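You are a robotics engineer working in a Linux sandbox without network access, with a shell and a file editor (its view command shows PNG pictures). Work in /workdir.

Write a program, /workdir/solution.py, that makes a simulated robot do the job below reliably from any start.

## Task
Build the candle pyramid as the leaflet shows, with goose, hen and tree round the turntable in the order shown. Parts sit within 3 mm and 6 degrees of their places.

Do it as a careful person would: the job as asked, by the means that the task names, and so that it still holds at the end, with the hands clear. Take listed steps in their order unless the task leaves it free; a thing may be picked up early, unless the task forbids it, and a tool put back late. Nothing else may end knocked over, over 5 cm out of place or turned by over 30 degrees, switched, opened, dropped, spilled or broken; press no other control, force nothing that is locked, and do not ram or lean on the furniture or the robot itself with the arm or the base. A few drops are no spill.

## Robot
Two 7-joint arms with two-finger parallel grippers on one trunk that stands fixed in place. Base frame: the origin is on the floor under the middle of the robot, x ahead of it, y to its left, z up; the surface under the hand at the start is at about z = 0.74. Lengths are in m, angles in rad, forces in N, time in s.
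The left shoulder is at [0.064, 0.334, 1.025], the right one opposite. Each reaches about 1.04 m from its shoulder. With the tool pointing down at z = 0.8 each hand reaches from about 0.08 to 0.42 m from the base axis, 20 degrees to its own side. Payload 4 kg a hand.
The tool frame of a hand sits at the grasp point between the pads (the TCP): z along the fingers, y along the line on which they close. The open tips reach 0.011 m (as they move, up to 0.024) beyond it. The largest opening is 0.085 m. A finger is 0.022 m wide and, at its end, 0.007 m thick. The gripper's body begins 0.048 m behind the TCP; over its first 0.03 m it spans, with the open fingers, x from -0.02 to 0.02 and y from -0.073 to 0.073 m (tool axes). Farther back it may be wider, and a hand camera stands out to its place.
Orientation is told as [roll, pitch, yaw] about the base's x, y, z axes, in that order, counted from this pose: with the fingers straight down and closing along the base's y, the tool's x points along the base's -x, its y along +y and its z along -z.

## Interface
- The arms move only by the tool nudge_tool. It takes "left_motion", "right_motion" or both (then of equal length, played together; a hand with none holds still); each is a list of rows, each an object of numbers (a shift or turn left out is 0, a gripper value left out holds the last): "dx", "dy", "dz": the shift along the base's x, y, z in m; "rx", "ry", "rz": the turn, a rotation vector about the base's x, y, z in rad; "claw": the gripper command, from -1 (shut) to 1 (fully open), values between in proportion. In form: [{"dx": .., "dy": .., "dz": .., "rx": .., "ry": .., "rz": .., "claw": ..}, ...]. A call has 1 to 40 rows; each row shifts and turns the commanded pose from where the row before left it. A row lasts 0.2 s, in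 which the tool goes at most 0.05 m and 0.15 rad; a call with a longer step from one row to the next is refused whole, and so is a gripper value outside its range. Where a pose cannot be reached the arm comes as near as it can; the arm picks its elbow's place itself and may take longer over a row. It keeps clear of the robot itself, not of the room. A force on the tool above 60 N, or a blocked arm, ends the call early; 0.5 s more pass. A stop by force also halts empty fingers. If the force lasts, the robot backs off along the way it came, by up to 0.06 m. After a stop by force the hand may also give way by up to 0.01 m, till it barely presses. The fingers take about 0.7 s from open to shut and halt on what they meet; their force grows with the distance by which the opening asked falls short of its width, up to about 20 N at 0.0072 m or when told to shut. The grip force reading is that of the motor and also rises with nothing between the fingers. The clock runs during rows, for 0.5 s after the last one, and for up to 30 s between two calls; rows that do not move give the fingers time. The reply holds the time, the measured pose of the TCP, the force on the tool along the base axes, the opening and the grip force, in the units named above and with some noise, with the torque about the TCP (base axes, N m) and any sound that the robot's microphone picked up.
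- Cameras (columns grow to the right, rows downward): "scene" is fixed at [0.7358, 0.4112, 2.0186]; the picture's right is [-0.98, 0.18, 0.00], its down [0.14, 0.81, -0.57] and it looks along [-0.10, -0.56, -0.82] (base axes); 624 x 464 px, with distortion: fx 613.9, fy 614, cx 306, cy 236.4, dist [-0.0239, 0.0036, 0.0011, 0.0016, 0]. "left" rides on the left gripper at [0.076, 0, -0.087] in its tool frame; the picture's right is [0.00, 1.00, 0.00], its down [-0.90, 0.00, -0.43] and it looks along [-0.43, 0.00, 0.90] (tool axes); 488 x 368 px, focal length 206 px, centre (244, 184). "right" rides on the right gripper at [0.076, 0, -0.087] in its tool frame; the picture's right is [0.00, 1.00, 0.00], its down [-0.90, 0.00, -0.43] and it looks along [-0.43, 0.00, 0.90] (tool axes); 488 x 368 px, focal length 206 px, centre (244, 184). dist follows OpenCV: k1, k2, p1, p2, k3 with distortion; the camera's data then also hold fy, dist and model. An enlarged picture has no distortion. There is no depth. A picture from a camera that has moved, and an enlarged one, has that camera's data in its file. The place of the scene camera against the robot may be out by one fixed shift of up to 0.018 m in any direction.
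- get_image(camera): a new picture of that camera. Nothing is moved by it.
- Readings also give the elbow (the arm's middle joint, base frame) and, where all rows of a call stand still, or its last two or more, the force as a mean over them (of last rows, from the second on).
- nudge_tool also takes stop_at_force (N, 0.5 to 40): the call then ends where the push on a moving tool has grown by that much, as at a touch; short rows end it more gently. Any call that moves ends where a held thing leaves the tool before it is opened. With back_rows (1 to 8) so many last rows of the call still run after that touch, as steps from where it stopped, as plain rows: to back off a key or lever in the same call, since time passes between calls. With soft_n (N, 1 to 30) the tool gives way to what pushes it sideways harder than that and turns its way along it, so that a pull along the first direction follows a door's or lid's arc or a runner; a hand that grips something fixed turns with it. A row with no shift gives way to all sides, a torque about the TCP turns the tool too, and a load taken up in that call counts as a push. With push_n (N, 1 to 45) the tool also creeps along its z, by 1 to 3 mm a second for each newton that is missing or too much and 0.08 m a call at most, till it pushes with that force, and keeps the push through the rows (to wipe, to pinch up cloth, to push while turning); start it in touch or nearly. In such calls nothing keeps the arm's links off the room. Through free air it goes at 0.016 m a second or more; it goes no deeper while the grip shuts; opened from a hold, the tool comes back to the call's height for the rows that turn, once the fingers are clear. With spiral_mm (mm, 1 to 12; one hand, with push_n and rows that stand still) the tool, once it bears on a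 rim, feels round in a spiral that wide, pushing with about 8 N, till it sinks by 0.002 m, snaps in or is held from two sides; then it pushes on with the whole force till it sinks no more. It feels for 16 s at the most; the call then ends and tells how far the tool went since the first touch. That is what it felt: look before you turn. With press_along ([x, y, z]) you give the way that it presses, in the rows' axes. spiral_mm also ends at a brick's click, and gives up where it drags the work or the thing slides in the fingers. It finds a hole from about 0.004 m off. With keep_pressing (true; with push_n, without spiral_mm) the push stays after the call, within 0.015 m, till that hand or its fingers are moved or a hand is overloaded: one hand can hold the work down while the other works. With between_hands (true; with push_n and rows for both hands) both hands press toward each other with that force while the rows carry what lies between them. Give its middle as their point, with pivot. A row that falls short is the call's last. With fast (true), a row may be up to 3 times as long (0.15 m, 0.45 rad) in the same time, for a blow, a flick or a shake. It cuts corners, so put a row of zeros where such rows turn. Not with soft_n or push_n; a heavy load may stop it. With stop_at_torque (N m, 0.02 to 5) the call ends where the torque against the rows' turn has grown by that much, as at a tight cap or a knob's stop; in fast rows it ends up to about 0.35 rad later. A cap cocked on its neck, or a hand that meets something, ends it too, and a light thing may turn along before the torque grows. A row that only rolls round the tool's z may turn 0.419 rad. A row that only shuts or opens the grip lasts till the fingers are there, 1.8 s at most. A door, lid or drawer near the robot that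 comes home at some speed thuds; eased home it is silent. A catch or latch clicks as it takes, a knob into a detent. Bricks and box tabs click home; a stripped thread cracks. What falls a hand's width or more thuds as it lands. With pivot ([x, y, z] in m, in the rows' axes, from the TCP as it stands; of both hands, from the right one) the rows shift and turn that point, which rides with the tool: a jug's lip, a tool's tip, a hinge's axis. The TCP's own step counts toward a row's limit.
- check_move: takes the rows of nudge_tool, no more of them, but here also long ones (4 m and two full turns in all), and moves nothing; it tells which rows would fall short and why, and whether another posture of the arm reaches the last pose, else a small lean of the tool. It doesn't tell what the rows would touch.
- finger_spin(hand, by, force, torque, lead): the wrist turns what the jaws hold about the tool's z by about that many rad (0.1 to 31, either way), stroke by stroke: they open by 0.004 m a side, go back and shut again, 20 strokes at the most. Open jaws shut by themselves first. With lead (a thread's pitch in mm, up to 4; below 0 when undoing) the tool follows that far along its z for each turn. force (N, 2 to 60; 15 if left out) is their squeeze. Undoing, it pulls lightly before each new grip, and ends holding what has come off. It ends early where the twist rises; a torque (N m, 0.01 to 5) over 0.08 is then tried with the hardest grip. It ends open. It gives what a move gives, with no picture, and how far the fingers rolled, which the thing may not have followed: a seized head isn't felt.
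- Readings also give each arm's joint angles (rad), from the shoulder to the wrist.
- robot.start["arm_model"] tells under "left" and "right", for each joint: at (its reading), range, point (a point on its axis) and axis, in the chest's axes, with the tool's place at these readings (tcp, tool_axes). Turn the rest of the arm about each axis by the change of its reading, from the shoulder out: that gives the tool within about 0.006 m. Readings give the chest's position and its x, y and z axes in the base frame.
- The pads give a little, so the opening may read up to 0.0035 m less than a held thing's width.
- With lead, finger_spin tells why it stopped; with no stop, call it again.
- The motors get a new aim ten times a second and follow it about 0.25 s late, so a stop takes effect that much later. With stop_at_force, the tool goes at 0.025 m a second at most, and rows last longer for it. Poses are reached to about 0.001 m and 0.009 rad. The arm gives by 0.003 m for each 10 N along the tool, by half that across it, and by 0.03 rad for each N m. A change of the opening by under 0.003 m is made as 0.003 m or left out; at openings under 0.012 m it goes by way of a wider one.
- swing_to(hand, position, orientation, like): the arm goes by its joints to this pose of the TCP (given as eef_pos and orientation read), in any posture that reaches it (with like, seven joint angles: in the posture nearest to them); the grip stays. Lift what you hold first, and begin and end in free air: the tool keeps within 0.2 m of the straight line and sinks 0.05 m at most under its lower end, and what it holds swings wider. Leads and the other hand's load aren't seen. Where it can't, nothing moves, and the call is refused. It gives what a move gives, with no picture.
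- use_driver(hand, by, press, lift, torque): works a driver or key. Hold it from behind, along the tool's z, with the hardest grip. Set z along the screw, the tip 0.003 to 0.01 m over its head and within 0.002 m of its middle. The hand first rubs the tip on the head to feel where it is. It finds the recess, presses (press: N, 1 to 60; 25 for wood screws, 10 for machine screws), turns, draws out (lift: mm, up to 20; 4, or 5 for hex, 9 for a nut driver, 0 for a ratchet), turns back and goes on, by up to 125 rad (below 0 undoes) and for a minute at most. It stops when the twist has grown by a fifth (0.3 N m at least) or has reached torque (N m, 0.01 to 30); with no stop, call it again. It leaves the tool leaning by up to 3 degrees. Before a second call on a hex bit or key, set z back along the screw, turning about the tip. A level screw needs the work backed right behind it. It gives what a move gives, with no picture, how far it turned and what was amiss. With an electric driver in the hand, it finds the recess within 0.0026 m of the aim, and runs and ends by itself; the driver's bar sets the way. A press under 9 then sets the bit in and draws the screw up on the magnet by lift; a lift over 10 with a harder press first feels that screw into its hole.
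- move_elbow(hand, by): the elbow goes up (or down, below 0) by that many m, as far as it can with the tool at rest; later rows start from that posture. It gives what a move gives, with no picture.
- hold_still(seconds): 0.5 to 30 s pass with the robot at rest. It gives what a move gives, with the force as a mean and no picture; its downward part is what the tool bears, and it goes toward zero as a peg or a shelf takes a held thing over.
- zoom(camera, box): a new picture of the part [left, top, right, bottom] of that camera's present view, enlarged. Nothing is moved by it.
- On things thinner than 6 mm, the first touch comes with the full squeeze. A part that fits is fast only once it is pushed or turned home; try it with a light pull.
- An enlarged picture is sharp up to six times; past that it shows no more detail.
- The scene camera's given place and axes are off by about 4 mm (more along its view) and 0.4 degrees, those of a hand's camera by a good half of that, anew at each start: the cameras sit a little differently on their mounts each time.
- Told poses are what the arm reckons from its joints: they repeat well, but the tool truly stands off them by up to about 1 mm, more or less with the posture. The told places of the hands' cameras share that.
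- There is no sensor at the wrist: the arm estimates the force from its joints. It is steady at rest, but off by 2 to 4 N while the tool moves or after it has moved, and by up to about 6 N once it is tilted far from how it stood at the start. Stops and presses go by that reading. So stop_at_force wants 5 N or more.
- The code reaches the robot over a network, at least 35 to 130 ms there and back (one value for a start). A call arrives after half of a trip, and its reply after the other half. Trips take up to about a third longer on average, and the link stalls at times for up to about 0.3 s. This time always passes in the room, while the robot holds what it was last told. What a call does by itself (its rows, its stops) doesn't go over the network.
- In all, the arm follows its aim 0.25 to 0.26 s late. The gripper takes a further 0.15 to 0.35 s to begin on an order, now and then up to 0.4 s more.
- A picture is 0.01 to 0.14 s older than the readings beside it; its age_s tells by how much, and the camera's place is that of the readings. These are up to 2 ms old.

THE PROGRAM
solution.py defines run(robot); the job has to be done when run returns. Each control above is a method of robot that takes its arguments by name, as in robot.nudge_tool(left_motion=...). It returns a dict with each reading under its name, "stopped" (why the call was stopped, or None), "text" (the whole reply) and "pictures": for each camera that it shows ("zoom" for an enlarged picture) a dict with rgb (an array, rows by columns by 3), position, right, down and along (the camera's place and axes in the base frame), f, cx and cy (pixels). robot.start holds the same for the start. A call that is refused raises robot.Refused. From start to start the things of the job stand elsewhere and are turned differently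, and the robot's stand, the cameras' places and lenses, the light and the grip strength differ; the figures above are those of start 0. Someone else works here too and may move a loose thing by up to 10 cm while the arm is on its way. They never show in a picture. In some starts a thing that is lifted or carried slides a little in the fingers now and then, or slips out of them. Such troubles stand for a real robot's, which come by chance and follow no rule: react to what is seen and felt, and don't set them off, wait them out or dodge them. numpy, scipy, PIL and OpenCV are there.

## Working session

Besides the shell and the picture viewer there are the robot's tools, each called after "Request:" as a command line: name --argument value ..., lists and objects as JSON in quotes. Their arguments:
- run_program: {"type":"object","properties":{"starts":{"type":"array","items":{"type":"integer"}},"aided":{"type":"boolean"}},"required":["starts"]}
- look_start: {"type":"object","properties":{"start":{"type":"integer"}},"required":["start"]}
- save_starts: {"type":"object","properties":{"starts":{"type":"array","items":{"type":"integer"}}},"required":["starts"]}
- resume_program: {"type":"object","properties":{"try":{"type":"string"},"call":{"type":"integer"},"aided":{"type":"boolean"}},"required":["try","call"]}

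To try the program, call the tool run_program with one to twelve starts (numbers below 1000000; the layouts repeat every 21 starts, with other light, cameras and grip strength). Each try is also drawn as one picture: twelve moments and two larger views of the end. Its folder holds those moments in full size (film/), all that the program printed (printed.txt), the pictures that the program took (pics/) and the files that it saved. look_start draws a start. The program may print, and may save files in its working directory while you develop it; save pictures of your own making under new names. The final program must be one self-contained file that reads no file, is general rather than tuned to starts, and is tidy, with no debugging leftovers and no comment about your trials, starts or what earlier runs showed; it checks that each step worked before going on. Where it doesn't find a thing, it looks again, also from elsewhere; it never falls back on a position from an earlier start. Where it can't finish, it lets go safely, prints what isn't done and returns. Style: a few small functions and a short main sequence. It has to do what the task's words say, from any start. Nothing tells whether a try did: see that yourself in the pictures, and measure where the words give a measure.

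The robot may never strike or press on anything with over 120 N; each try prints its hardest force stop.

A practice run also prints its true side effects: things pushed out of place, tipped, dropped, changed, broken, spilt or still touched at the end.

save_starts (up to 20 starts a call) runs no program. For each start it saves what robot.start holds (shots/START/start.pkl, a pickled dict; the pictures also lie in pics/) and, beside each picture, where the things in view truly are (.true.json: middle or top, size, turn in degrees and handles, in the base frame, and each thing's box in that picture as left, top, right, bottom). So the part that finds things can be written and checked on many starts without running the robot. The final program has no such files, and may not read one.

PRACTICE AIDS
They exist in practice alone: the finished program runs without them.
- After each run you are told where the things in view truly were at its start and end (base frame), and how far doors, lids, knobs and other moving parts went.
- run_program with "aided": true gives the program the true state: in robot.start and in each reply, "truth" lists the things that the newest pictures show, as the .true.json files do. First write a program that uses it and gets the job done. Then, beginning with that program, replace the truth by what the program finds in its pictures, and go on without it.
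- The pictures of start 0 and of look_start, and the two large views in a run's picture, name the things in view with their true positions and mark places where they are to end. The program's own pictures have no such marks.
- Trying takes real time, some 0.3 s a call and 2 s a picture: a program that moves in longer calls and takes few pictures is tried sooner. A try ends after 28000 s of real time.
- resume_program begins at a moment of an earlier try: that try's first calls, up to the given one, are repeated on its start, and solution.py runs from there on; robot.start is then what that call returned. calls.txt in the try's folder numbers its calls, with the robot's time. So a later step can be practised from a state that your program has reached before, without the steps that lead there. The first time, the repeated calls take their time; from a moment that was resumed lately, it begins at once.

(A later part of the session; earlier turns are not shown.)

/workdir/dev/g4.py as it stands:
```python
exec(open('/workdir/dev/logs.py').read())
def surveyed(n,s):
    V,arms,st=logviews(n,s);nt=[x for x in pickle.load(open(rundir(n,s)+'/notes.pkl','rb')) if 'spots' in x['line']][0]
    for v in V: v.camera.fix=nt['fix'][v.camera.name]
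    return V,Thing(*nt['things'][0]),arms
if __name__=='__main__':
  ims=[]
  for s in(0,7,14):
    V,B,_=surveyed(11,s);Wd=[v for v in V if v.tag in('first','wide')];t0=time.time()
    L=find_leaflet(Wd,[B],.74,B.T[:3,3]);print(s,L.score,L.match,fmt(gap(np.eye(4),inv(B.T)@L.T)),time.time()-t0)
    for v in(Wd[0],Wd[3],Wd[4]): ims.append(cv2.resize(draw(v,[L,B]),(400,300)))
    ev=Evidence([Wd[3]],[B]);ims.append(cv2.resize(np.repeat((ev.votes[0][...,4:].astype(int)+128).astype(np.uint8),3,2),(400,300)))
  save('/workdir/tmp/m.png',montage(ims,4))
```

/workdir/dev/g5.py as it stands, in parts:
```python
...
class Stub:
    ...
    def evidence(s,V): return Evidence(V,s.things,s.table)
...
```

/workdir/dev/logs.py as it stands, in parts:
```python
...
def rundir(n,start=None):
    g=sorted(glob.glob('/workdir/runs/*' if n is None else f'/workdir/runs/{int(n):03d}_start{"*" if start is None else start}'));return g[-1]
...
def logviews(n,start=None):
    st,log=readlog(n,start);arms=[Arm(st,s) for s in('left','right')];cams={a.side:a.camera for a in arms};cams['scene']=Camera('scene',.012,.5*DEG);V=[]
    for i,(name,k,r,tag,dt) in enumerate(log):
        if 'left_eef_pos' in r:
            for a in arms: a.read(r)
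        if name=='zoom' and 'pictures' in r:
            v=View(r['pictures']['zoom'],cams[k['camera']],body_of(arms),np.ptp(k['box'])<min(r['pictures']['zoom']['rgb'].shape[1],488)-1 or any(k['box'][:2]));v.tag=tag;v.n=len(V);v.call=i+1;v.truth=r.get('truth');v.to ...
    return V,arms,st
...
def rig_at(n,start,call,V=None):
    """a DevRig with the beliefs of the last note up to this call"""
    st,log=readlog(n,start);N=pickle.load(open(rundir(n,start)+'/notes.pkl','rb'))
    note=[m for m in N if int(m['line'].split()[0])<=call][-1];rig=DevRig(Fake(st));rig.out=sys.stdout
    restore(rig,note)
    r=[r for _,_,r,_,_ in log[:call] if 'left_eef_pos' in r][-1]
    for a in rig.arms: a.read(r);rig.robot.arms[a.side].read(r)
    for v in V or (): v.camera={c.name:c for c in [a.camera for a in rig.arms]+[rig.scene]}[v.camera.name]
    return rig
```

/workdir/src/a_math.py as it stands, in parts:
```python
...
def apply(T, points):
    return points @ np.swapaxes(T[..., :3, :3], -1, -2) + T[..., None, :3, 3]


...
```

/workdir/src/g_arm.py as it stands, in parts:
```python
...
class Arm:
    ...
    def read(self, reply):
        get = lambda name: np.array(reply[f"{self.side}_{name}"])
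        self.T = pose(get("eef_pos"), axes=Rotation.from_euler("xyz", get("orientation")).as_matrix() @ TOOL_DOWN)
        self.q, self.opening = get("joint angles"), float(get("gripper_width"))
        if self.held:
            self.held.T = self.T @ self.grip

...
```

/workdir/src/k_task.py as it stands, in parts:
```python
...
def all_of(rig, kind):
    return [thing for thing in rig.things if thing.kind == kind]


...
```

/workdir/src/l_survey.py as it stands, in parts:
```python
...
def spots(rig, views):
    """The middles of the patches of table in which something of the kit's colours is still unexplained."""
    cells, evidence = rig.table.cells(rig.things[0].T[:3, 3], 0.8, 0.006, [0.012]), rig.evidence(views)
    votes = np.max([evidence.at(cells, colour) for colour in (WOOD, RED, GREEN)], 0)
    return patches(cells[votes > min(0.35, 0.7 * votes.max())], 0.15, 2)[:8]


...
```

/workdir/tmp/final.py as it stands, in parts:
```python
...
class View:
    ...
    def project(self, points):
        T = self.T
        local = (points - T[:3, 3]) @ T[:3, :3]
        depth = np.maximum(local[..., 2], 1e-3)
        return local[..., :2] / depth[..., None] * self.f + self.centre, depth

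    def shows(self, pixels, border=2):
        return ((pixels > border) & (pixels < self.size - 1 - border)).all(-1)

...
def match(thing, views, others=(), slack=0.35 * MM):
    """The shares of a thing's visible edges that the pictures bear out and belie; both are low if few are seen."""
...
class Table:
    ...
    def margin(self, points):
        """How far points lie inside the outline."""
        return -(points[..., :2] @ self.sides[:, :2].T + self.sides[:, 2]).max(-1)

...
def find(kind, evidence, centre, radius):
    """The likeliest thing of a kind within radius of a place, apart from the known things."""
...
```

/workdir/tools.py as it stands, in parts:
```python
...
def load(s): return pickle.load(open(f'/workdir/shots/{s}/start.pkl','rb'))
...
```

View /workdir/tmp/v.png

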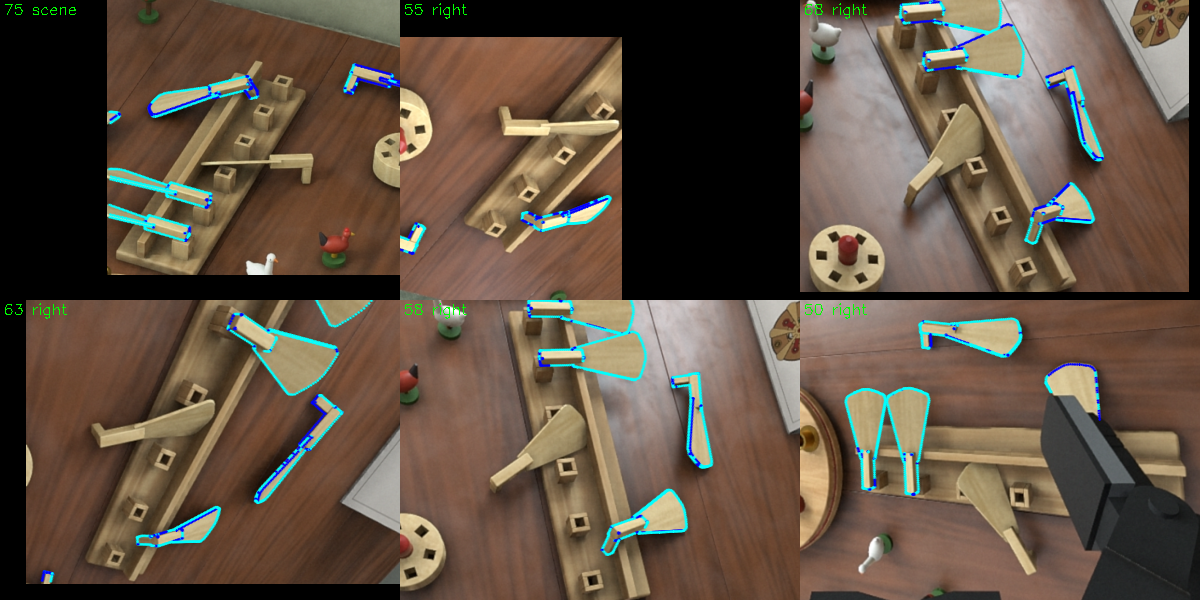

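```bash
cd /workdir && export OPENBLAS_NUM_THREADS=1 && N=3 R=.2 timeout 300 python3 dev/w.py 18 15 74 0.76 -0.2 && cp tmp/v.png tmp/v1.png && N=3 R=.08 Z=.78 timeout 300 python3 dev/w.py 18 16 400 0.502 0.678 311 400 goose && cp tmp/v.png tmp/v2.png && N=3 R=.08 Z=.8 timeout 300 python3 dev/w.py 18 3 498 0.71 0.088 467 498 hen,goose && python3 -c "
import cv2,numpy as np
cv2.imwrite('tmp/v.png',np.vstack([cv2.imread(f'tmp/{n}.png') for n in('v1','v2','v')]))"; sed -n '/EXP drop/,$p' runs/018_start16/notes.txt | grep -vE "slot|seat " | cut -c1-130 | head -24
```

```text
vane [ 0.701 -0.285  0.773] [ 0.   -0.06  1.  ]
vane [ 0.702 -0.175  0.773] [ 0.   -0.07  1.  ]
vane [ 0.87  -0.201  0.752] [-0.   -0.91  0.42]
vane [0.927 0.061 0.751] [ 0.   -0.9   0.43]
vane [ 0.7   -0.404  0.752] [ 0.   -0.9   0.43]
vane [0.985 0.102 0.782] [-0.14  0.9  -0.41]
goose [0.681 0.132 0.792] [ 0. -0.  1.]
hen [0.696 0.076 0.803] [-0.29 -0.95 -0.13]
308 t=546 c=220 EXP drop
311 t=553 c=220 trouble the goose slipped out of the left hand
313 t=558 c=220 refused
325 t=567 c=221 riders turntable(0.65) [0.6309 0.6309 0.6449 0.6443] [   0.        0.      119.9997 -119.9997]
325 t=567 c=221 review v153,154,155,156,157,158,159,160,161,162 [goose]
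331 t=580 c=222 refused
337 t=591 c=222 refused
340 t=596 c=232 found goose(0.42) 0.0304
340 t=596 c=239 found goose(0.81) -0.01837
340 t=596 c=240 plan column 999 any None [0.0154] 0
340 t=596 c=241 plan goose 999 any None [0.022] 0
340 t=596 c=241 trouble no way was found to bring a goose to its place
352 t=617 c=241 riders turntable(0.65) [0.6355 0.6355 0.6472 0.6502] [   0.        0.      119.9997 -119.9997]
352 t=617 c=241 review v168,169,170,171,172,173,174,175,176,177 []
352 t=617 c=242 plan column 999 any None [0.0154] 0
352 t=617 c=243 plan goose 999 any None [0.022] 0
352 t=617 c=243 trouble no way was found to bring a goose to its place
364 t=622 c=243 riders turntable(0.65) [0.6392 0.6392 0.649 0.6484] [   0.        0.      119.9997 -119.9997]
364 t=622 c=244 review v178,179,180,181,182,183,184,185,186,187 [goose]
365 t=624 c=244 refused
368 t=629 c=244 refused
373 t=638 c=244 refused
378 t=646 c=245 refused
381 t=651 c=254 found goose(0.43) 0.04029
```

View /workdir/tmp/v.png

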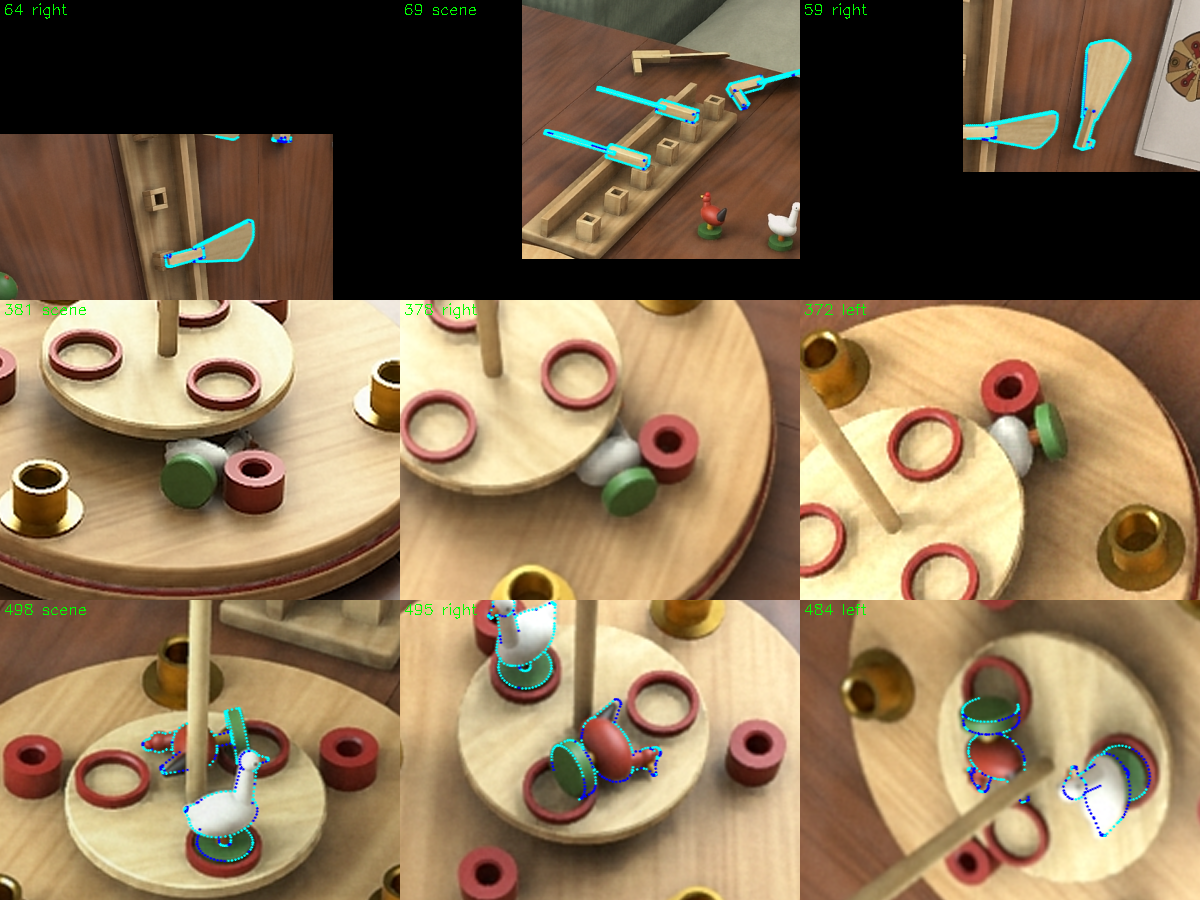

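```bash
cd /workdir && export OPENBLAS_NUM_THREADS=1 && cat > dev/h1.py <<'EOF'
exec(open('/workdir/dev/logs.py').read())
V,arms,st=logviews(18,15);rig=rig_at(18,15,74,V);V=[v for v in V if v.call<=74]
rig.things=[t for t in rig.things if not(t.kind=='vane' and t.T[0,3]>.97)]
p=np.array([.80,-.45,.75]);print('margin',rig.table.margin(p),rig.table.sides)
ev=rig.evidence(V);print([ (v.call,v.camera.name,v.enlarged) for v in V if v.shows(v.project(p)[0]) and v.project(p)[1]>0])
print(spots(rig,V))
for i in range(3):
    t=find('vane',ev,np.array([.7,0,.74]),.75);print(t.T[:3,3],t.match,t.score-t.match,rig.table.margin(t.T[:3,3]))
print(all_of(rig,'leaflet')[0].T)
EOF
timeout 300 python3 dev/h1.py; cat dev/g5.py | head -50; grep -n "leaflet" src/c_shapes.py
```

```text
margin 0.0456328518361 [[-0.9994  0.0349  0.4892]
 [ 0.0349  0.9994 -0.7426]
 [-0.0349 -0.9994 -0.4674]
 [ 0.9994 -0.0349 -1.1892]]
[(4, 'scene', False), (6, 'right', False), (19, 'right', False), (58, 'right', np.True_), (62, 'right', np.True_), (64, 'right', np.True_), (65, 'right', np.True_), (67, 'scene', np.True_), (69, 'scene', np.True_)]
[array([ 1.0195, -0.1457,  0.7519]), array([0.9955, 0.0943, 0.7519]), array([ 0.7945, -0.4367,  0.7519])]
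[0.969  0.0982 0.7729] 0.44370860927152317 0.18148909697150756 0.2242571347479807
[0.9704 0.099  0.7727] 0.5395189003436426 0.210739616664943 0.2228802814777956
[0.9719 0.099  0.7716] 0.5911330049261084 0.1940127650566572 0.2213614492285435
[[ 1.      0.0047 -0.001   0.9629]
 [-0.0047  1.      0.0023 -0.0099]
 [ 0.001  -0.0023  1.      0.7401]
 [ 0.      0.      0.      1.    ]]
exec(open('/workdir/dev/g4.py').read().split('if __name__')[0])
DATA={0:11,7:11,14:11,1:12,5:12,13:12,**{s:13 for s in(3,4,6,8,9,10,11,12,15,16,17,18)}}
def mid(t):
    P=apply(t.T,t.shape.hull);return (P.min(0)+P.max(0))/2
def err(t,s):
    tr=[x for x in truth(s%21) if KIND[x['name']]==t.kind]
    if not tr: return 0
    c=[apply(t.T,t.shape.middle[None])[0],mid(t)];return round(1000*min(norm(p-x['centre']) for x in tr for p in c))
class Stub:
    def __init__(s): s.table=Table();s.lines=[];s.fails=[]
    def evidence(s,V): return Evidence(V,s.things,s.table)
    def note(s,*a):
        s.lines.append(' '.join(map(fmt,a)))
        if a[0]=='found' and a[1].match<=SURE: s.fails.append(f'{a[1].kind[:4]}{a[1].match:.2f}')
def tile(V,K,t,size=160):
    m=apply(t.T,t.shape.middle[None])[0];vs=views_of(t,V,1)
    if not vs: return np.zeros((size,size,3),np.uint8)
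    v=vs[0];p,d=v.project(m);r=int(1.2*t.shape.radius*v.f/d)+4;im=np.pad(draw(v,[t],2,K),((4*r,4*r),(4*r,4*r),(0,0)));p=(2*p+4*r).astype(int)
    im=cv2.resize(im[p[1]-2*r:p[1]+2*r,p[0]-2*r:p[0]+2*r],(size,size),interpolation=cv2.INTER_AREA);cv2.putText(im,f'{t.kind} {t.match:.2f}',(3,14),0,.5,(0,255,0),1);return im
def overlay(V,K,name): save(name,montage([tile(V,K,t) for t in K if t.kind not in('base','leaflet','column','candle')],8))
if __name__=='__main__':
  for s in eval(sys.argv[1]):
    V,B,_=surveyed(DATA[s],s);Wd=[v for v in V if v.tag in('first','wide')];rig=Stub();K=rig.things=[B];t0=time.time();K.append(find_leaflet(rig.evidence(Wd),B.T[:3,3]));rig.table.trace(rig.evidence(Wd),B.T[:3,3])
    close=[v for v in V if v.tag in('tile','base','scene')]
    try: take_stock(rig,close+Wd,B.T[:3,3],.75)
    except Exception as e: print('EXC',repr(e))
    miss=[k for k,c in KIT.items() for _ in range(c-len(all_of(rig,k)))]
    print(s,round(time.time()-t0),'s MISS',miss,'weak:',' '.join(f'{t.kind[:4]} {t.match:.2f} e{err(t,s)}' for t in K[2:] if t.match<.7 or (err(t,s)>4 and t.kind not in('vane','yoke'))),'| fails',' '.join(rig.fails),flush=True);pickle.dump([(t.kind,t.T) for t in K],open(f'/workdir/tmp/world{s}.pkl','wb'))
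    pickle.dump(rig.table.sides,open(f'/workdir/tmp/sides{s}.pkl','wb'));pickle.dump({v.camera.name:v.camera.fix for v in V},open(f'/workdir/tmp/fix{s}.pkl','wb'))
    open(f'/workdir/tmp/stock{s}.txt','w').write('\n'.join(rig.lines));overlay(close,K,f'/workdir/tmp/o{s}.png')
115:    "leaflet": Shape([Solid([(x, y, z) for x, z in ((0, 0), (-3, 5), (150, 264), (155, 262), (195, 0))
```

```bash
cd /workdir && export OPENBLAS_NUM_THREADS=1 && sed -n 115,117p src/c_shapes.py; cat > dev/h2.py <<'EOF'
exec(open('/workdir/dev/logs.py').read())
ims=[]
for run,s in eval(sys.argv[1]):
    V,arms,st=logviews(run,s);N=pickle.load(open(rundir(run,s)+'/notes.pkl','rb'));c=[int(n['line'].split()[0]) for n in N if ' found ' in n['line']][0]
    rig=rig_at(run,s,c,V);L=all_of(rig,'leaflet')[0];B=rig.things[0]
    W=[v for v in V if v.call<=c and not v.enlarged];print(run,s,(inv(L.T)@B.T)[:2,3].round(3),L.T[:2,3].round(3),match(L,W,rig.things))
    for v in [W[0],max(W[1:],key=lambda v:v.shows(v.project(apply(L.T,L.shape.corners))[0]).sum()+.1*(v.project(L.T[:3,3])[1]>0))]:
        im=v.rgb.copy();P=v.project(apply(L.T,L.shape.corners))[0]
        cv2.polylines(im,[cv2.convexHull(np.round(P).astype(np.int32))],True,(0,255,255),1);im=cv2.resize(im,(400,300));cv2.putText(im,f'{run} {s}',(3,14),0,.5,(0,255,0),1);ims.append(im)
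while len(ims)%4: ims.append(ims[0]*0)
cv2.imwrite('/workdir/tmp/v.png',np.vstack([np.hstack(ims[i:i+4]) for i in range(0,len(ims),4)])[...,::-1])
EOF
timeout 500 python3 dev/h2.py "[(18,15),(18,16),(18,3),(17,35)]"
```

```text
    "leaflet": Shape([Solid([(x, y, z) for x, z in ((0, 0), (-3, 5), (150, 264), (155, 262), (195, 0))
                             for y in (-210, 210)], WHITE, 8)]),
}
18 15 [-0.26   0.117] [ 0.963 -0.01 ] (np.float64(0.8743907011623547), np.float64(0.12110986126734158))
18 16 [-0.188  0.121] [0.694 0.757] (np.float64(0.7901730531520396), np.float64(0.2061186650185414))
18 3 [-0.284  0.106] [ 0.987 -0.003] (np.float64(0.6933621933621934), np.float64(0.3023088023088023))
17 35 [-0.24   0.132] [0.668 0.681] (np.float64(0.791981597108117), np.float64(0.2040749260598094))
```

View /workdir/tmp/v.png

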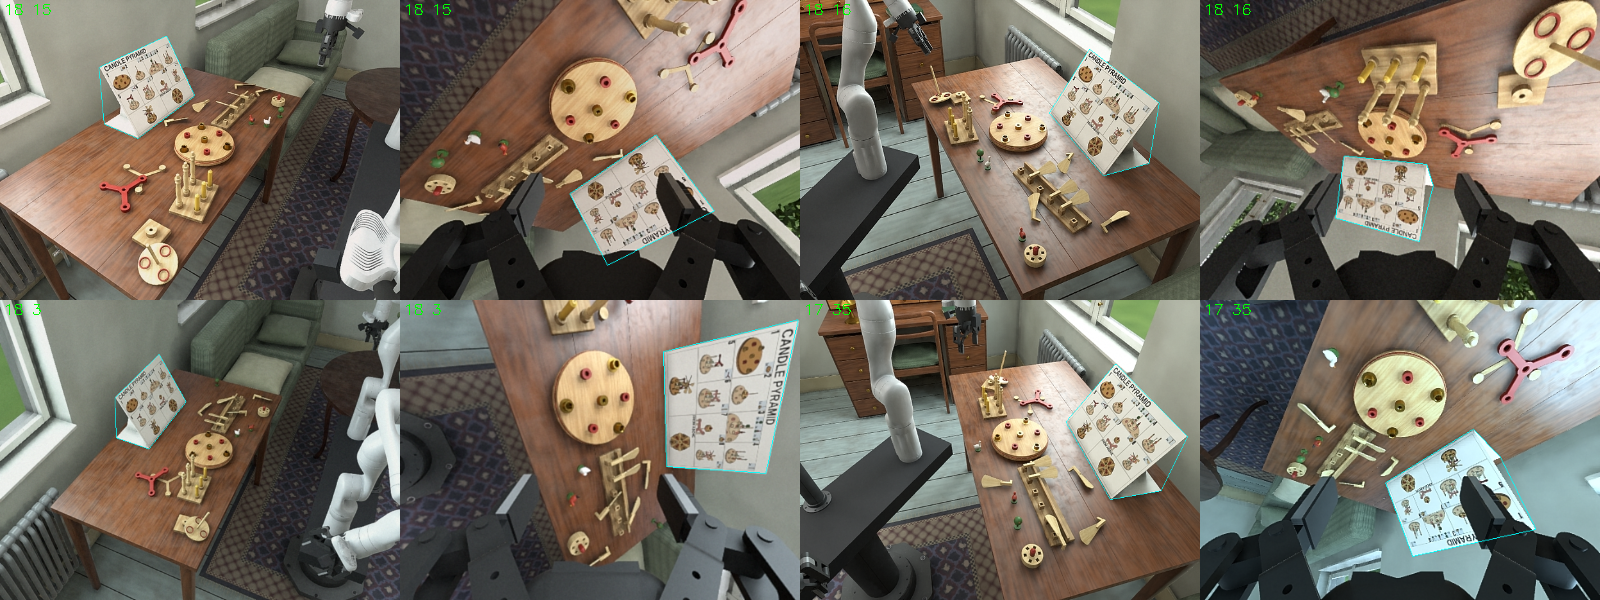

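```bash
cd /workdir && cat src/e_fit.py && sed -n 1,109p src/d_view.py | grep -v "^$" | sed -n 28,100p; for f in runs/01[4-8]*/notes.txt; do echo -n "$f: "; grep " found " $f | awk '{split($5,a,"[()]"); if (a[2]<0.7) printf "%s:%s ", $1,$5}' | cut -c1-150; echo; done | grep -v "^$" | grep "(" 
```

```text
# ---------------------------------------------------------------- fitting shapes to pictures

class Thing:
    """A thing in the room and what is believed of its pose."""

    def __init__(self, kind, T, seat=None):
        self.kind, self.shape, self.T = kind, SHAPES[kind], np.array(T)
        self.match, self.mismatch, self.score = 0.0, 0.0, 0.0
        self.seat, self.failures, self.cramped = seat, 0, None


def twist_rows(points, pull, origin):
    return np.c_[pull, np.cross(points - origin, pull)]


def fit(things, views, spreads, others=(), reach=4 * MM, calibrate=False):
    """Move the things till their edges lie on the pictures' edges, and return the poses' standard errors.

    A spread tells how far a pose may be out (three shifts, three turns, base axes). Where several
    views are given each may slip a little, and with calibrate their cameras are corrected too.
    """
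    cameras = list(dict.fromkeys(v.camera for v in views)) if calibrate else []
    slipping = views if len(views) > 1 else []
    items = list(things) + cameras + slipping
    column = {id(item): slice(6 * k, 6 * k + 6) for k, item in enumerate(items)}
    slips = [VIEW_SLIP * (0.4 if calibrate else 1)] * len(slipping)
    prior = np.concatenate(list(spreads) + [c.spread for c in cameras] + slips) ** -2.0
    total, information = np.zeros(len(prior)), np.diag(prior)
    for view in views:
        view.slip = np.eye(4)
    for stage in np.geomspace(reach, 0.7 * MM, 2 + max(1, int(2 * np.log2(reach / MM)))):
        rows, offsets, strengths, scales = [], [], [], []
        for thing, view in itertools.product(things, views):
            edges = contour(thing, view, list(things) + list(others), 150 if stage > 1.5 * MM else 300)
            if len(edges) < 5:
                continue
            points = apply(thing.T, edges[:, :3])
            pixels, normals, pull = edge_normals(view, points, edges[:, 3:] @ thing.T[:3, :3].T)
            span = max(3.0, stage * np.median(norm(pull)))
            J, eye = np.zeros((len(points), len(prior))), view.T
            J[:, column[id(thing)]] = twist_rows(points, pull, thing.T[:3, 3])
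            if slipping:
                J[:, column[id(view)]] = -twist_rows(points, pull, eye[:3, 3])
            if calibrate:
                J[:, column[id(view.camera)]] = -twist_rows(points, pull, eye[:3, 3]) @ np.kron(np.eye(2), eye[:3, :3])
            offset, strength = find_edges(view, pixels, normals, span)
            rows.append(J), offsets.append(offset), strengths.append(strength), scales.append(np.full(len(J), span))
        if not rows:
            break
        J, offsets, strengths, scales = map(np.concatenate, (rows, offsets, strengths, scales))
        step, information = robust_step(J, offsets, strengths, scales, prior, total)
        total += step
        for thing in things:
            thing.T = moved(thing.T, step[column[id(thing)]])
        for view in slipping:
            view.slip = moved(view.T, step[column[id(view)]]) @ inv(view.T) @ view.slip
        for camera in cameras:
            camera.fix = camera.fix @ moved(np.eye(4), step[column[id(camera)]])
    for thing in things:
        thing.match, thing.mismatch = match(thing, views, list(things) + list(others))
    for view in views:
        view.slip = np.eye(4)
    return np.sqrt(np.diag(np.linalg.inv(information)))[:6 * len(things)].reshape(-1, 6)


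def robust_step(J, offsets, strengths, scales, prior, total):
    """Least squares in which each point follows its likeliest edge and strays count for little."""
    step = np.zeros(len(prior))
    trust = strengths / (strengths + 3 * EDGE_FLOOR)
    for width in (0.6, 0.5, 0.4, 0.3, 0.25, 0.2):
        errors = (offsets - (J @ step)[:, None]) / (width * scales[:, None])
        weights = trust / (1 + errors ** 2) ** 2
        pick = np.arange(len(J)), weights.argmax(1)
        weight = weights[pick] / (2 * width * scales) ** 2
        information = (J.T * weight) @ J + np.diag(prior)
        step = np.linalg.solve(information, J.T @ (weight * offsets[pick]) - prior * total)
    return step, information


def match(thing, views, others=(), slack=0.35 * MM):
    """The shares of a thing's visible edges that the pictures bear out and belie; both are low if few are seen."""
    hits = [np.zeros(0, bool)]
    for view in views:
        edges = contour(thing, view, others)
        if len(edges):
            pixels, normals, pull = edge_normals(view, apply(thing.T, edges[:, :3]), edges[:, 3:] @ thing.T[:3, :3].T)
            span = max(1.0, slack * np.median(norm(pull)))
            offsets, strengths = find_edges(view, pixels, normals, 3 * span)
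            hits.append(((abs(offsets) < span) & (strengths > 1.5 * EDGE_FLOOR)).any(1))
    hits = np.concatenate(hits)
    return hits.sum() / (len(hits) + 12), (~hits).sum() / (len(hits) + 12)
        return blurred(self, max(0, round(2 * np.log2(sigma / 0.8))))
@functools.lru_cache(60)
def blurred(view, level):
    return np.log(cv2.GaussianBlur(view.rgb.astype(np.float32), (0, 0), 0.8 * 2 ** (level / 2)) + 90)
def sample(image, pixels):
    flat = np.asarray(pixels, np.float32).reshape(-1, 2)
    padded = np.zeros(((len(flat) + 511) // 512 * 512, 2), np.float32)
    padded[:len(flat)] = flat
    values = cv2.remap(image, padded.reshape(-1, 512, 2), None, cv2.INTER_LINEAR, borderMode=cv2.BORDER_REPLICATE)
    return values.reshape((-1,) + image.shape[2:])[:len(flat)].reshape(pixels.shape[:-1] + image.shape[2:])
def in_sight(eye, points, things, body):
    """Which points can be seen from the eye, past these things and the robot's hands and links."""
    hands, middles, radii = body
    reach, rays = norm(points - eye), unit(points - eye)
    shapes = [(t.shape, t.T) for t in things] + hands
    bounds = np.array([np.r_[T[:3, :3] @ shape.middle + T[:3, 3], shape.radius] for shape, T in shapes])
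    middles, radii = np.vstack([bounds[:, :3], middles]) - eye, np.r_[bounds[:, 3], radii]
    along = np.clip(rays @ middles.T, 0, reach[:, None])
    crossed = (middles ** 2).sum(1) - 2 * along * (rays @ middles.T) + along ** 2 < radii ** 2
    outside = norm(middles) > radii + 0.01
    seen = ~(crossed & outside)[:, len(shapes):].any(1)
    for (shape, T), near in zip(shapes, crossed.T):
        if (near := near & seen).any():
            back = inv(T)
            seen[near] = ~shape.hides(apply(back, points[near]), apply(back, eye[None])[0])
    return seen
def contour(thing, view, others=(), count=300):
    """Visible points and directions of a thing's outline and sharp edges, in its own frame."""
    edges = thing.shape.edges
    to_eye = unit(apply(inv(thing.T), view.T[None, :3, 3]) - edges[:, :3])
    left, right = (edges[:, 6:9] * to_eye).sum(1), (edges[:, 9:12] * to_eye).sum(1)
    edges = edges[((left > 0) != (right > 0)) | ((edges[:, 12] > 0) & (np.maximum(left, right) > 0.1))]
    edges = edges[view.shows(view.project(apply(thing.T, edges[:, :3]))[0], 3)]
    if len(edges):
        length = np.cumsum(edges[:, 13])
        edges = edges[np.unique(np.searchsorted(length, np.linspace(0, length[-1], 2 * count, endpoint=False)))]
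        edges = edges[in_sight(view.T[:3, 3], apply(thing.T, edges[:, :3]), dict.fromkeys([thing, *others]), view.body)]
    return edges[:, :6]
def edge_normals(view, points, directions):
    """Pixels of edge points, the edges' normals in the picture and the pixels' change per metre."""
    pixels, depth = view.project(points)
    run = unit(view.project(points + MM * directions)[0] - pixels)
    normals = np.stack([-run[..., 1], run[..., 0]], -1)
    lean = -(normals * (pixels - view.centre)).sum(-1, keepdims=True)
    return pixels, normals, np.concatenate([normals * view.f, lean], -1) / depth[..., None] @ view.T[:3, :3].T
def find_edges(view, pixels, normals, reach):
    """Offsets and strengths of the three best colour edges within reach pixels along each normal."""
    step = max(0.7, reach / 12)
    offsets = np.arange(-14, 15) * step
    run = normals[:, ::-1] * [1, -1]
    line = pixels[:, None] + offsets[:, None] * normals[:, None]
    profile = sum(sample(view.smooth(step), line + k * step * run[:, None]) for k in (-3, -1.5, 0, 1.5, 3)) / 5
    change = profile[:, 2:] - profile[:, :-2]
    slope = np.hypot(change.mean(2), 2 * change.std(2))
    before, here, after = slope[:, :-2], slope[:, 1:-1], slope[:, 2:]
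    peaks = np.where((here >= before) & (here > after) & (here > EDGE_FLOOR), here, 0)
    where = offsets[2:-2] + step * (before - after) / (2 * np.minimum(before - 2 * here + after, -1e-9))
    best = np.argsort(-peaks / (1 + (offsets[2:-2] / reach) ** 2), 1)[:, :3]
    return np.take_along_axis(where, best, 1), np.take_along_axis(peaks, best, 1)
runs/014_start2/notes.txt: 89:rack(0.69) 313:swing_to 355:swing_to 356:swing_to 484:swing_to 485:swing_to 488:swing_to 491:swing_to 
runs/014_start3/notes.txt: 87:rack(0.67) 157:swing_to 170:swing_to 172:swing_to 301:swing_to 555:swing_to 556:swing_to 592:swing_to 
runs/014_start4/notes.txt: 73:column(0.35) 186:swing_to 203:swing_to 506:swing_to 591:no 602:no 612:no 622:no 
runs/015_start22/notes.txt: 112:rack(0.66) 112:goose(0.67) 266:swing_to 268:swing_to 270:swing_to 300:swing_to 302:swing_to 305:swing_to 371:swing_to 373:swing_to 644:swing_to 64
runs/015_start44/notes.txt: 81:rack(0.66) 157:swing_to 158:swing_to 287:swing_to 437:swing_to 
runs/016_start11/notes.txt: 78:rack(0.56) 78:goose(0.68) 78:vane(0.32) 78:vane(0.49) 89:vane(0.39) 89:vane(0.46) 104:vane(0.38) 104:vane(0.49) 127:no 230:swing_to 232:swing_to 24
runs/016_start16/notes.txt: 81:rack(0.61) 270:swing_to 522:swing_to 549:rack(0.11) 549:vane(0.35) 549:rack(0.09) 549:vane(0.38) 553:rack(0.39) 553:vane(0.43) 553:rack(0.31) 553:v
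runs/016_start44/notes.txt: 82:rack(0.64) 153:swing_to 154:swing_to 405:swing_to 407:swing_to 495:swing_to 566:swing_to 568:swing_to 602:swing_to 604:swing_to 644:swing_to 646:sw
runs/017_start32/notes.txt: 73:rack(0.68) 73:vane(0.37) 73:vane(0.51) 
runs/017_start35/notes.txt: 81:rack(0.69) 81:turntable(0.31) 81:vane(0.59) 81:turntable(0.51) 81:vane(0.62) 113:turntable(0.47) 800:no 
runs/017_start37/notes.txt: 83:rack(0.62) 760:no 782:no 817:no 838:no 860:hen(0.49) 860:hen(0.48) 
runs/018_start15/notes.txt: 74:vane(0.68) 
runs/018_start16/notes.txt: 90:rack(0.68) 340:goose(0.42) 340:no 352:no 381:goose(0.43) 381:goose(0.50) 406:no 418:no 441:goose(0.36) 441:goose(0.44) 463:goose(0.42) 463:goose(0.
runs/018_start3/notes.txt: 80:rack(0.66) 80:vane(0.44) 80:vane(0.36) 105:vane(0.50) 105:vane(0.48) 130:vane(0.36) 130:vane(0.54) 154:vane(0.54) 154:vane(0.49) 188:vane(0.50) 188
```

```bash
cd /workdir && export OPENBLAS_NUM_THREADS=1 && sed -n 1,30p src/d_view.py; grep -n "WHITE" src/*.py | cut -c1-140; sed -n 60,129p src/b_solid.py | grep -n "edges\|def " | head -20; cat > dev/h3.py <<'EOF'
"""cases for the finder: beliefs at the end of a call, minus the hard thing"""
exec(open('/workdir/dev/logs.py').read())
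for run,s in [(18,3),(16,11),(17,32),(17,35),(18,15)]:
    N=pickle.load(open(rundir(run,s)+'/notes.pkl','rb'));prev=[]
    for n in N:
        cur=[T for k,T in n['things'] if k=='vane']
        if len(cur)>len(prev) and cur[-1][2,2]<.98: print(run,s,n['line'].split()[0],len(cur),cur[-1][:3,3].round(3),cur[-1][2,:3].round(2))
        prev=cur
        if 'closed' in n['line']: break
EOF
python3 dev/h3.py
```

```text
# ---------------------------------------------------------------- pictures

class Camera:
    """A camera with the correction to its told pose, as far as that is known."""

    def __init__(self, name, shift, turn):
        self.name, self.fix = name, np.eye(4)
        self.spread = np.repeat([shift, turn], 3)


class View:
    """One picture, with its camera's pose and the robot's own parts that stand in it."""

    def __init__(self, picture, camera, body=None, enlarged=False):
        self.rgb, self.camera, self.body, self.enlarged = picture["rgb"], camera, body, enlarged
        axes = np.array([picture[k] for k in ("right", "down", "along")]).T
        self.told = pose(picture["position"], axes=Rotation.from_matrix(axes).as_matrix())
        self.f, self.centre = picture["f"], np.array([picture["cx"], picture["cy"]]) - PIXEL_ORIGIN
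        self.size = np.array(self.rgb.shape[1::-1])
        self.slip, self.votes = np.eye(4), None

    @property
    def T(self):
        return self.slip @ self.told @ self.camera.fix

    def project(self, points):
        T = self.T
        local = (points - T[:3, 3]) @ T[:3, :3]
src/b_solid.py:5:WOOD, RED, GREEN, YELLOW, WHITE, BARE, OTHER = range(7)
src/c_shapes.py:110:    "goose": bird_shape(WHITE, 46, taper((-10, 0, 23), (-16.4, 0, 27.7), (6, 0.8), WHITE)),
src/c_shapes.py:116:                             for y in (-210, 210)], WHITE, 8)]),
src/f_find.py:299:    white = evidence.at(ground + centre, WHITE) * (norm(ground) > 0.15) - evidence.at(ground + centre, BARE)
1:def block(xs, ys, zs, colour=WOOD, bevel=0.0, place=np.eye(4), spacing=2.5):
2:    """A box between these bounds, its edges rounded by bevel."""
10:def egg(middle, radii, colour):
15:def taper(start, end, radii, colour):
22:def rim(corners, facing=1):
29:def round_rim(radius, z, at=(0, 0, 0), facing=1):
36:    def __init__(self, solids, rims=()):
42:        edges = np.vstack([s.edges for s in solids] + [self.rims])
43:        self.edges = edges[~self.contains(edges[:, :3])]
51:    def contains(self, points):
58:    def hides(self, points, eye):
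18 3 80 3 [ 0.642 -0.413  0.753] [-0.   -0.9   0.44]
18 3 80 4 [ 0.868 -0.142  0.752] [-0.   -0.9   0.44]
18 3 80 5 [ 0.726 -0.314  0.781] [-0.4  -0.37  0.84]
18 3 188 5 [ 0.793 -0.162  0.759] [-0.18 -0.59  0.79]
16 11 78 3 [ 0.283 -0.806  0.749] [ 0.01 -0.9   0.44]
16 11 78 4 [ 0.21  -0.779  0.75 ] [-0.01 -0.9   0.43]
16 11 78 5 [ 0.344 -0.434  0.75 ] [-0.   -0.9   0.44]
17 32 73 3 [ 0.343 -0.432  0.752] [-0.   -0.9   0.43]
17 32 73 4 [ 0.282 -0.804  0.75 ] [ 0.   -0.9   0.43]
17 32 73 5 [ 0.21  -0.777  0.752] [-0.   -0.9   0.43]
17 35 81 3 [0.478 0.4   0.753] [ 0.   -0.9   0.44]
17 35 81 4 [0.803 0.419 0.751] [ 0.   -0.9   0.43]
17 35 81 5 [0.646 0.582 0.752] [-0.   -0.9   0.43]
17 35 98 6 [0.756 0.609 0.787] [-0.38  0.85 -0.36]
18 15 74 3 [ 0.87  -0.201  0.752] [-0.   -0.91  0.42]
18 15 74 4 [0.927 0.061 0.751] [ 0.   -0.9   0.43]
18 15 74 5 [ 0.7   -0.404  0.752] [ 0.   -0.9   0.43]
18 15 74 6 [0.985 0.102 0.782] [-0.14  0.9  -0.41]
```

```bash
cd /workdir && export OPENBLAS_NUM_THREADS=1 && sed -i 's/for y in (-210, 210)\], WHITE, 8)/for y in (-210, 210)], OTHER, 8)/' src/c_shapes.py && N=3 R=.25 timeout 300 python3 dev/w.py 17 32 73 0.33 -0.62 0 73 && cp tmp/v.png tmp/v1.png && N=3 R=.25 timeout 300 python3 dev/w.py 17 35 81 0.62 0.45 0 100 && python3 -c "
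import cv2,numpy as np
cv2.imwrite('tmp/v.png',np.vstack([cv2.imread(f'tmp/{n}.png') for n in('v1','v')]))"
```

```text
vane [ 0.319 -0.749  0.773] [ 0.   -0.06  1.  ]
vane [ 0.403 -0.678  0.772] [ 0.   -0.06  1.  ]
vane [ 0.343 -0.432  0.752] [-0.   -0.9   0.43]
vane [ 0.282 -0.804  0.75 ] [ 0.   -0.9   0.43]
vane [ 0.21  -0.777  0.752] [-0.   -0.9   0.43]
vane [0.533 0.439 0.773] [ 0.   -0.06  1.  ]
vane [0.493 0.477 0.773] [ 0.   -0.06  1.  ]
vane [0.478 0.4   0.753] [ 0.   -0.9   0.44]
vane [0.803 0.419 0.751] [ 0.   -0.9   0.43]
vane [0.646 0.582 0.752] [-0.   -0.9   0.43]
```

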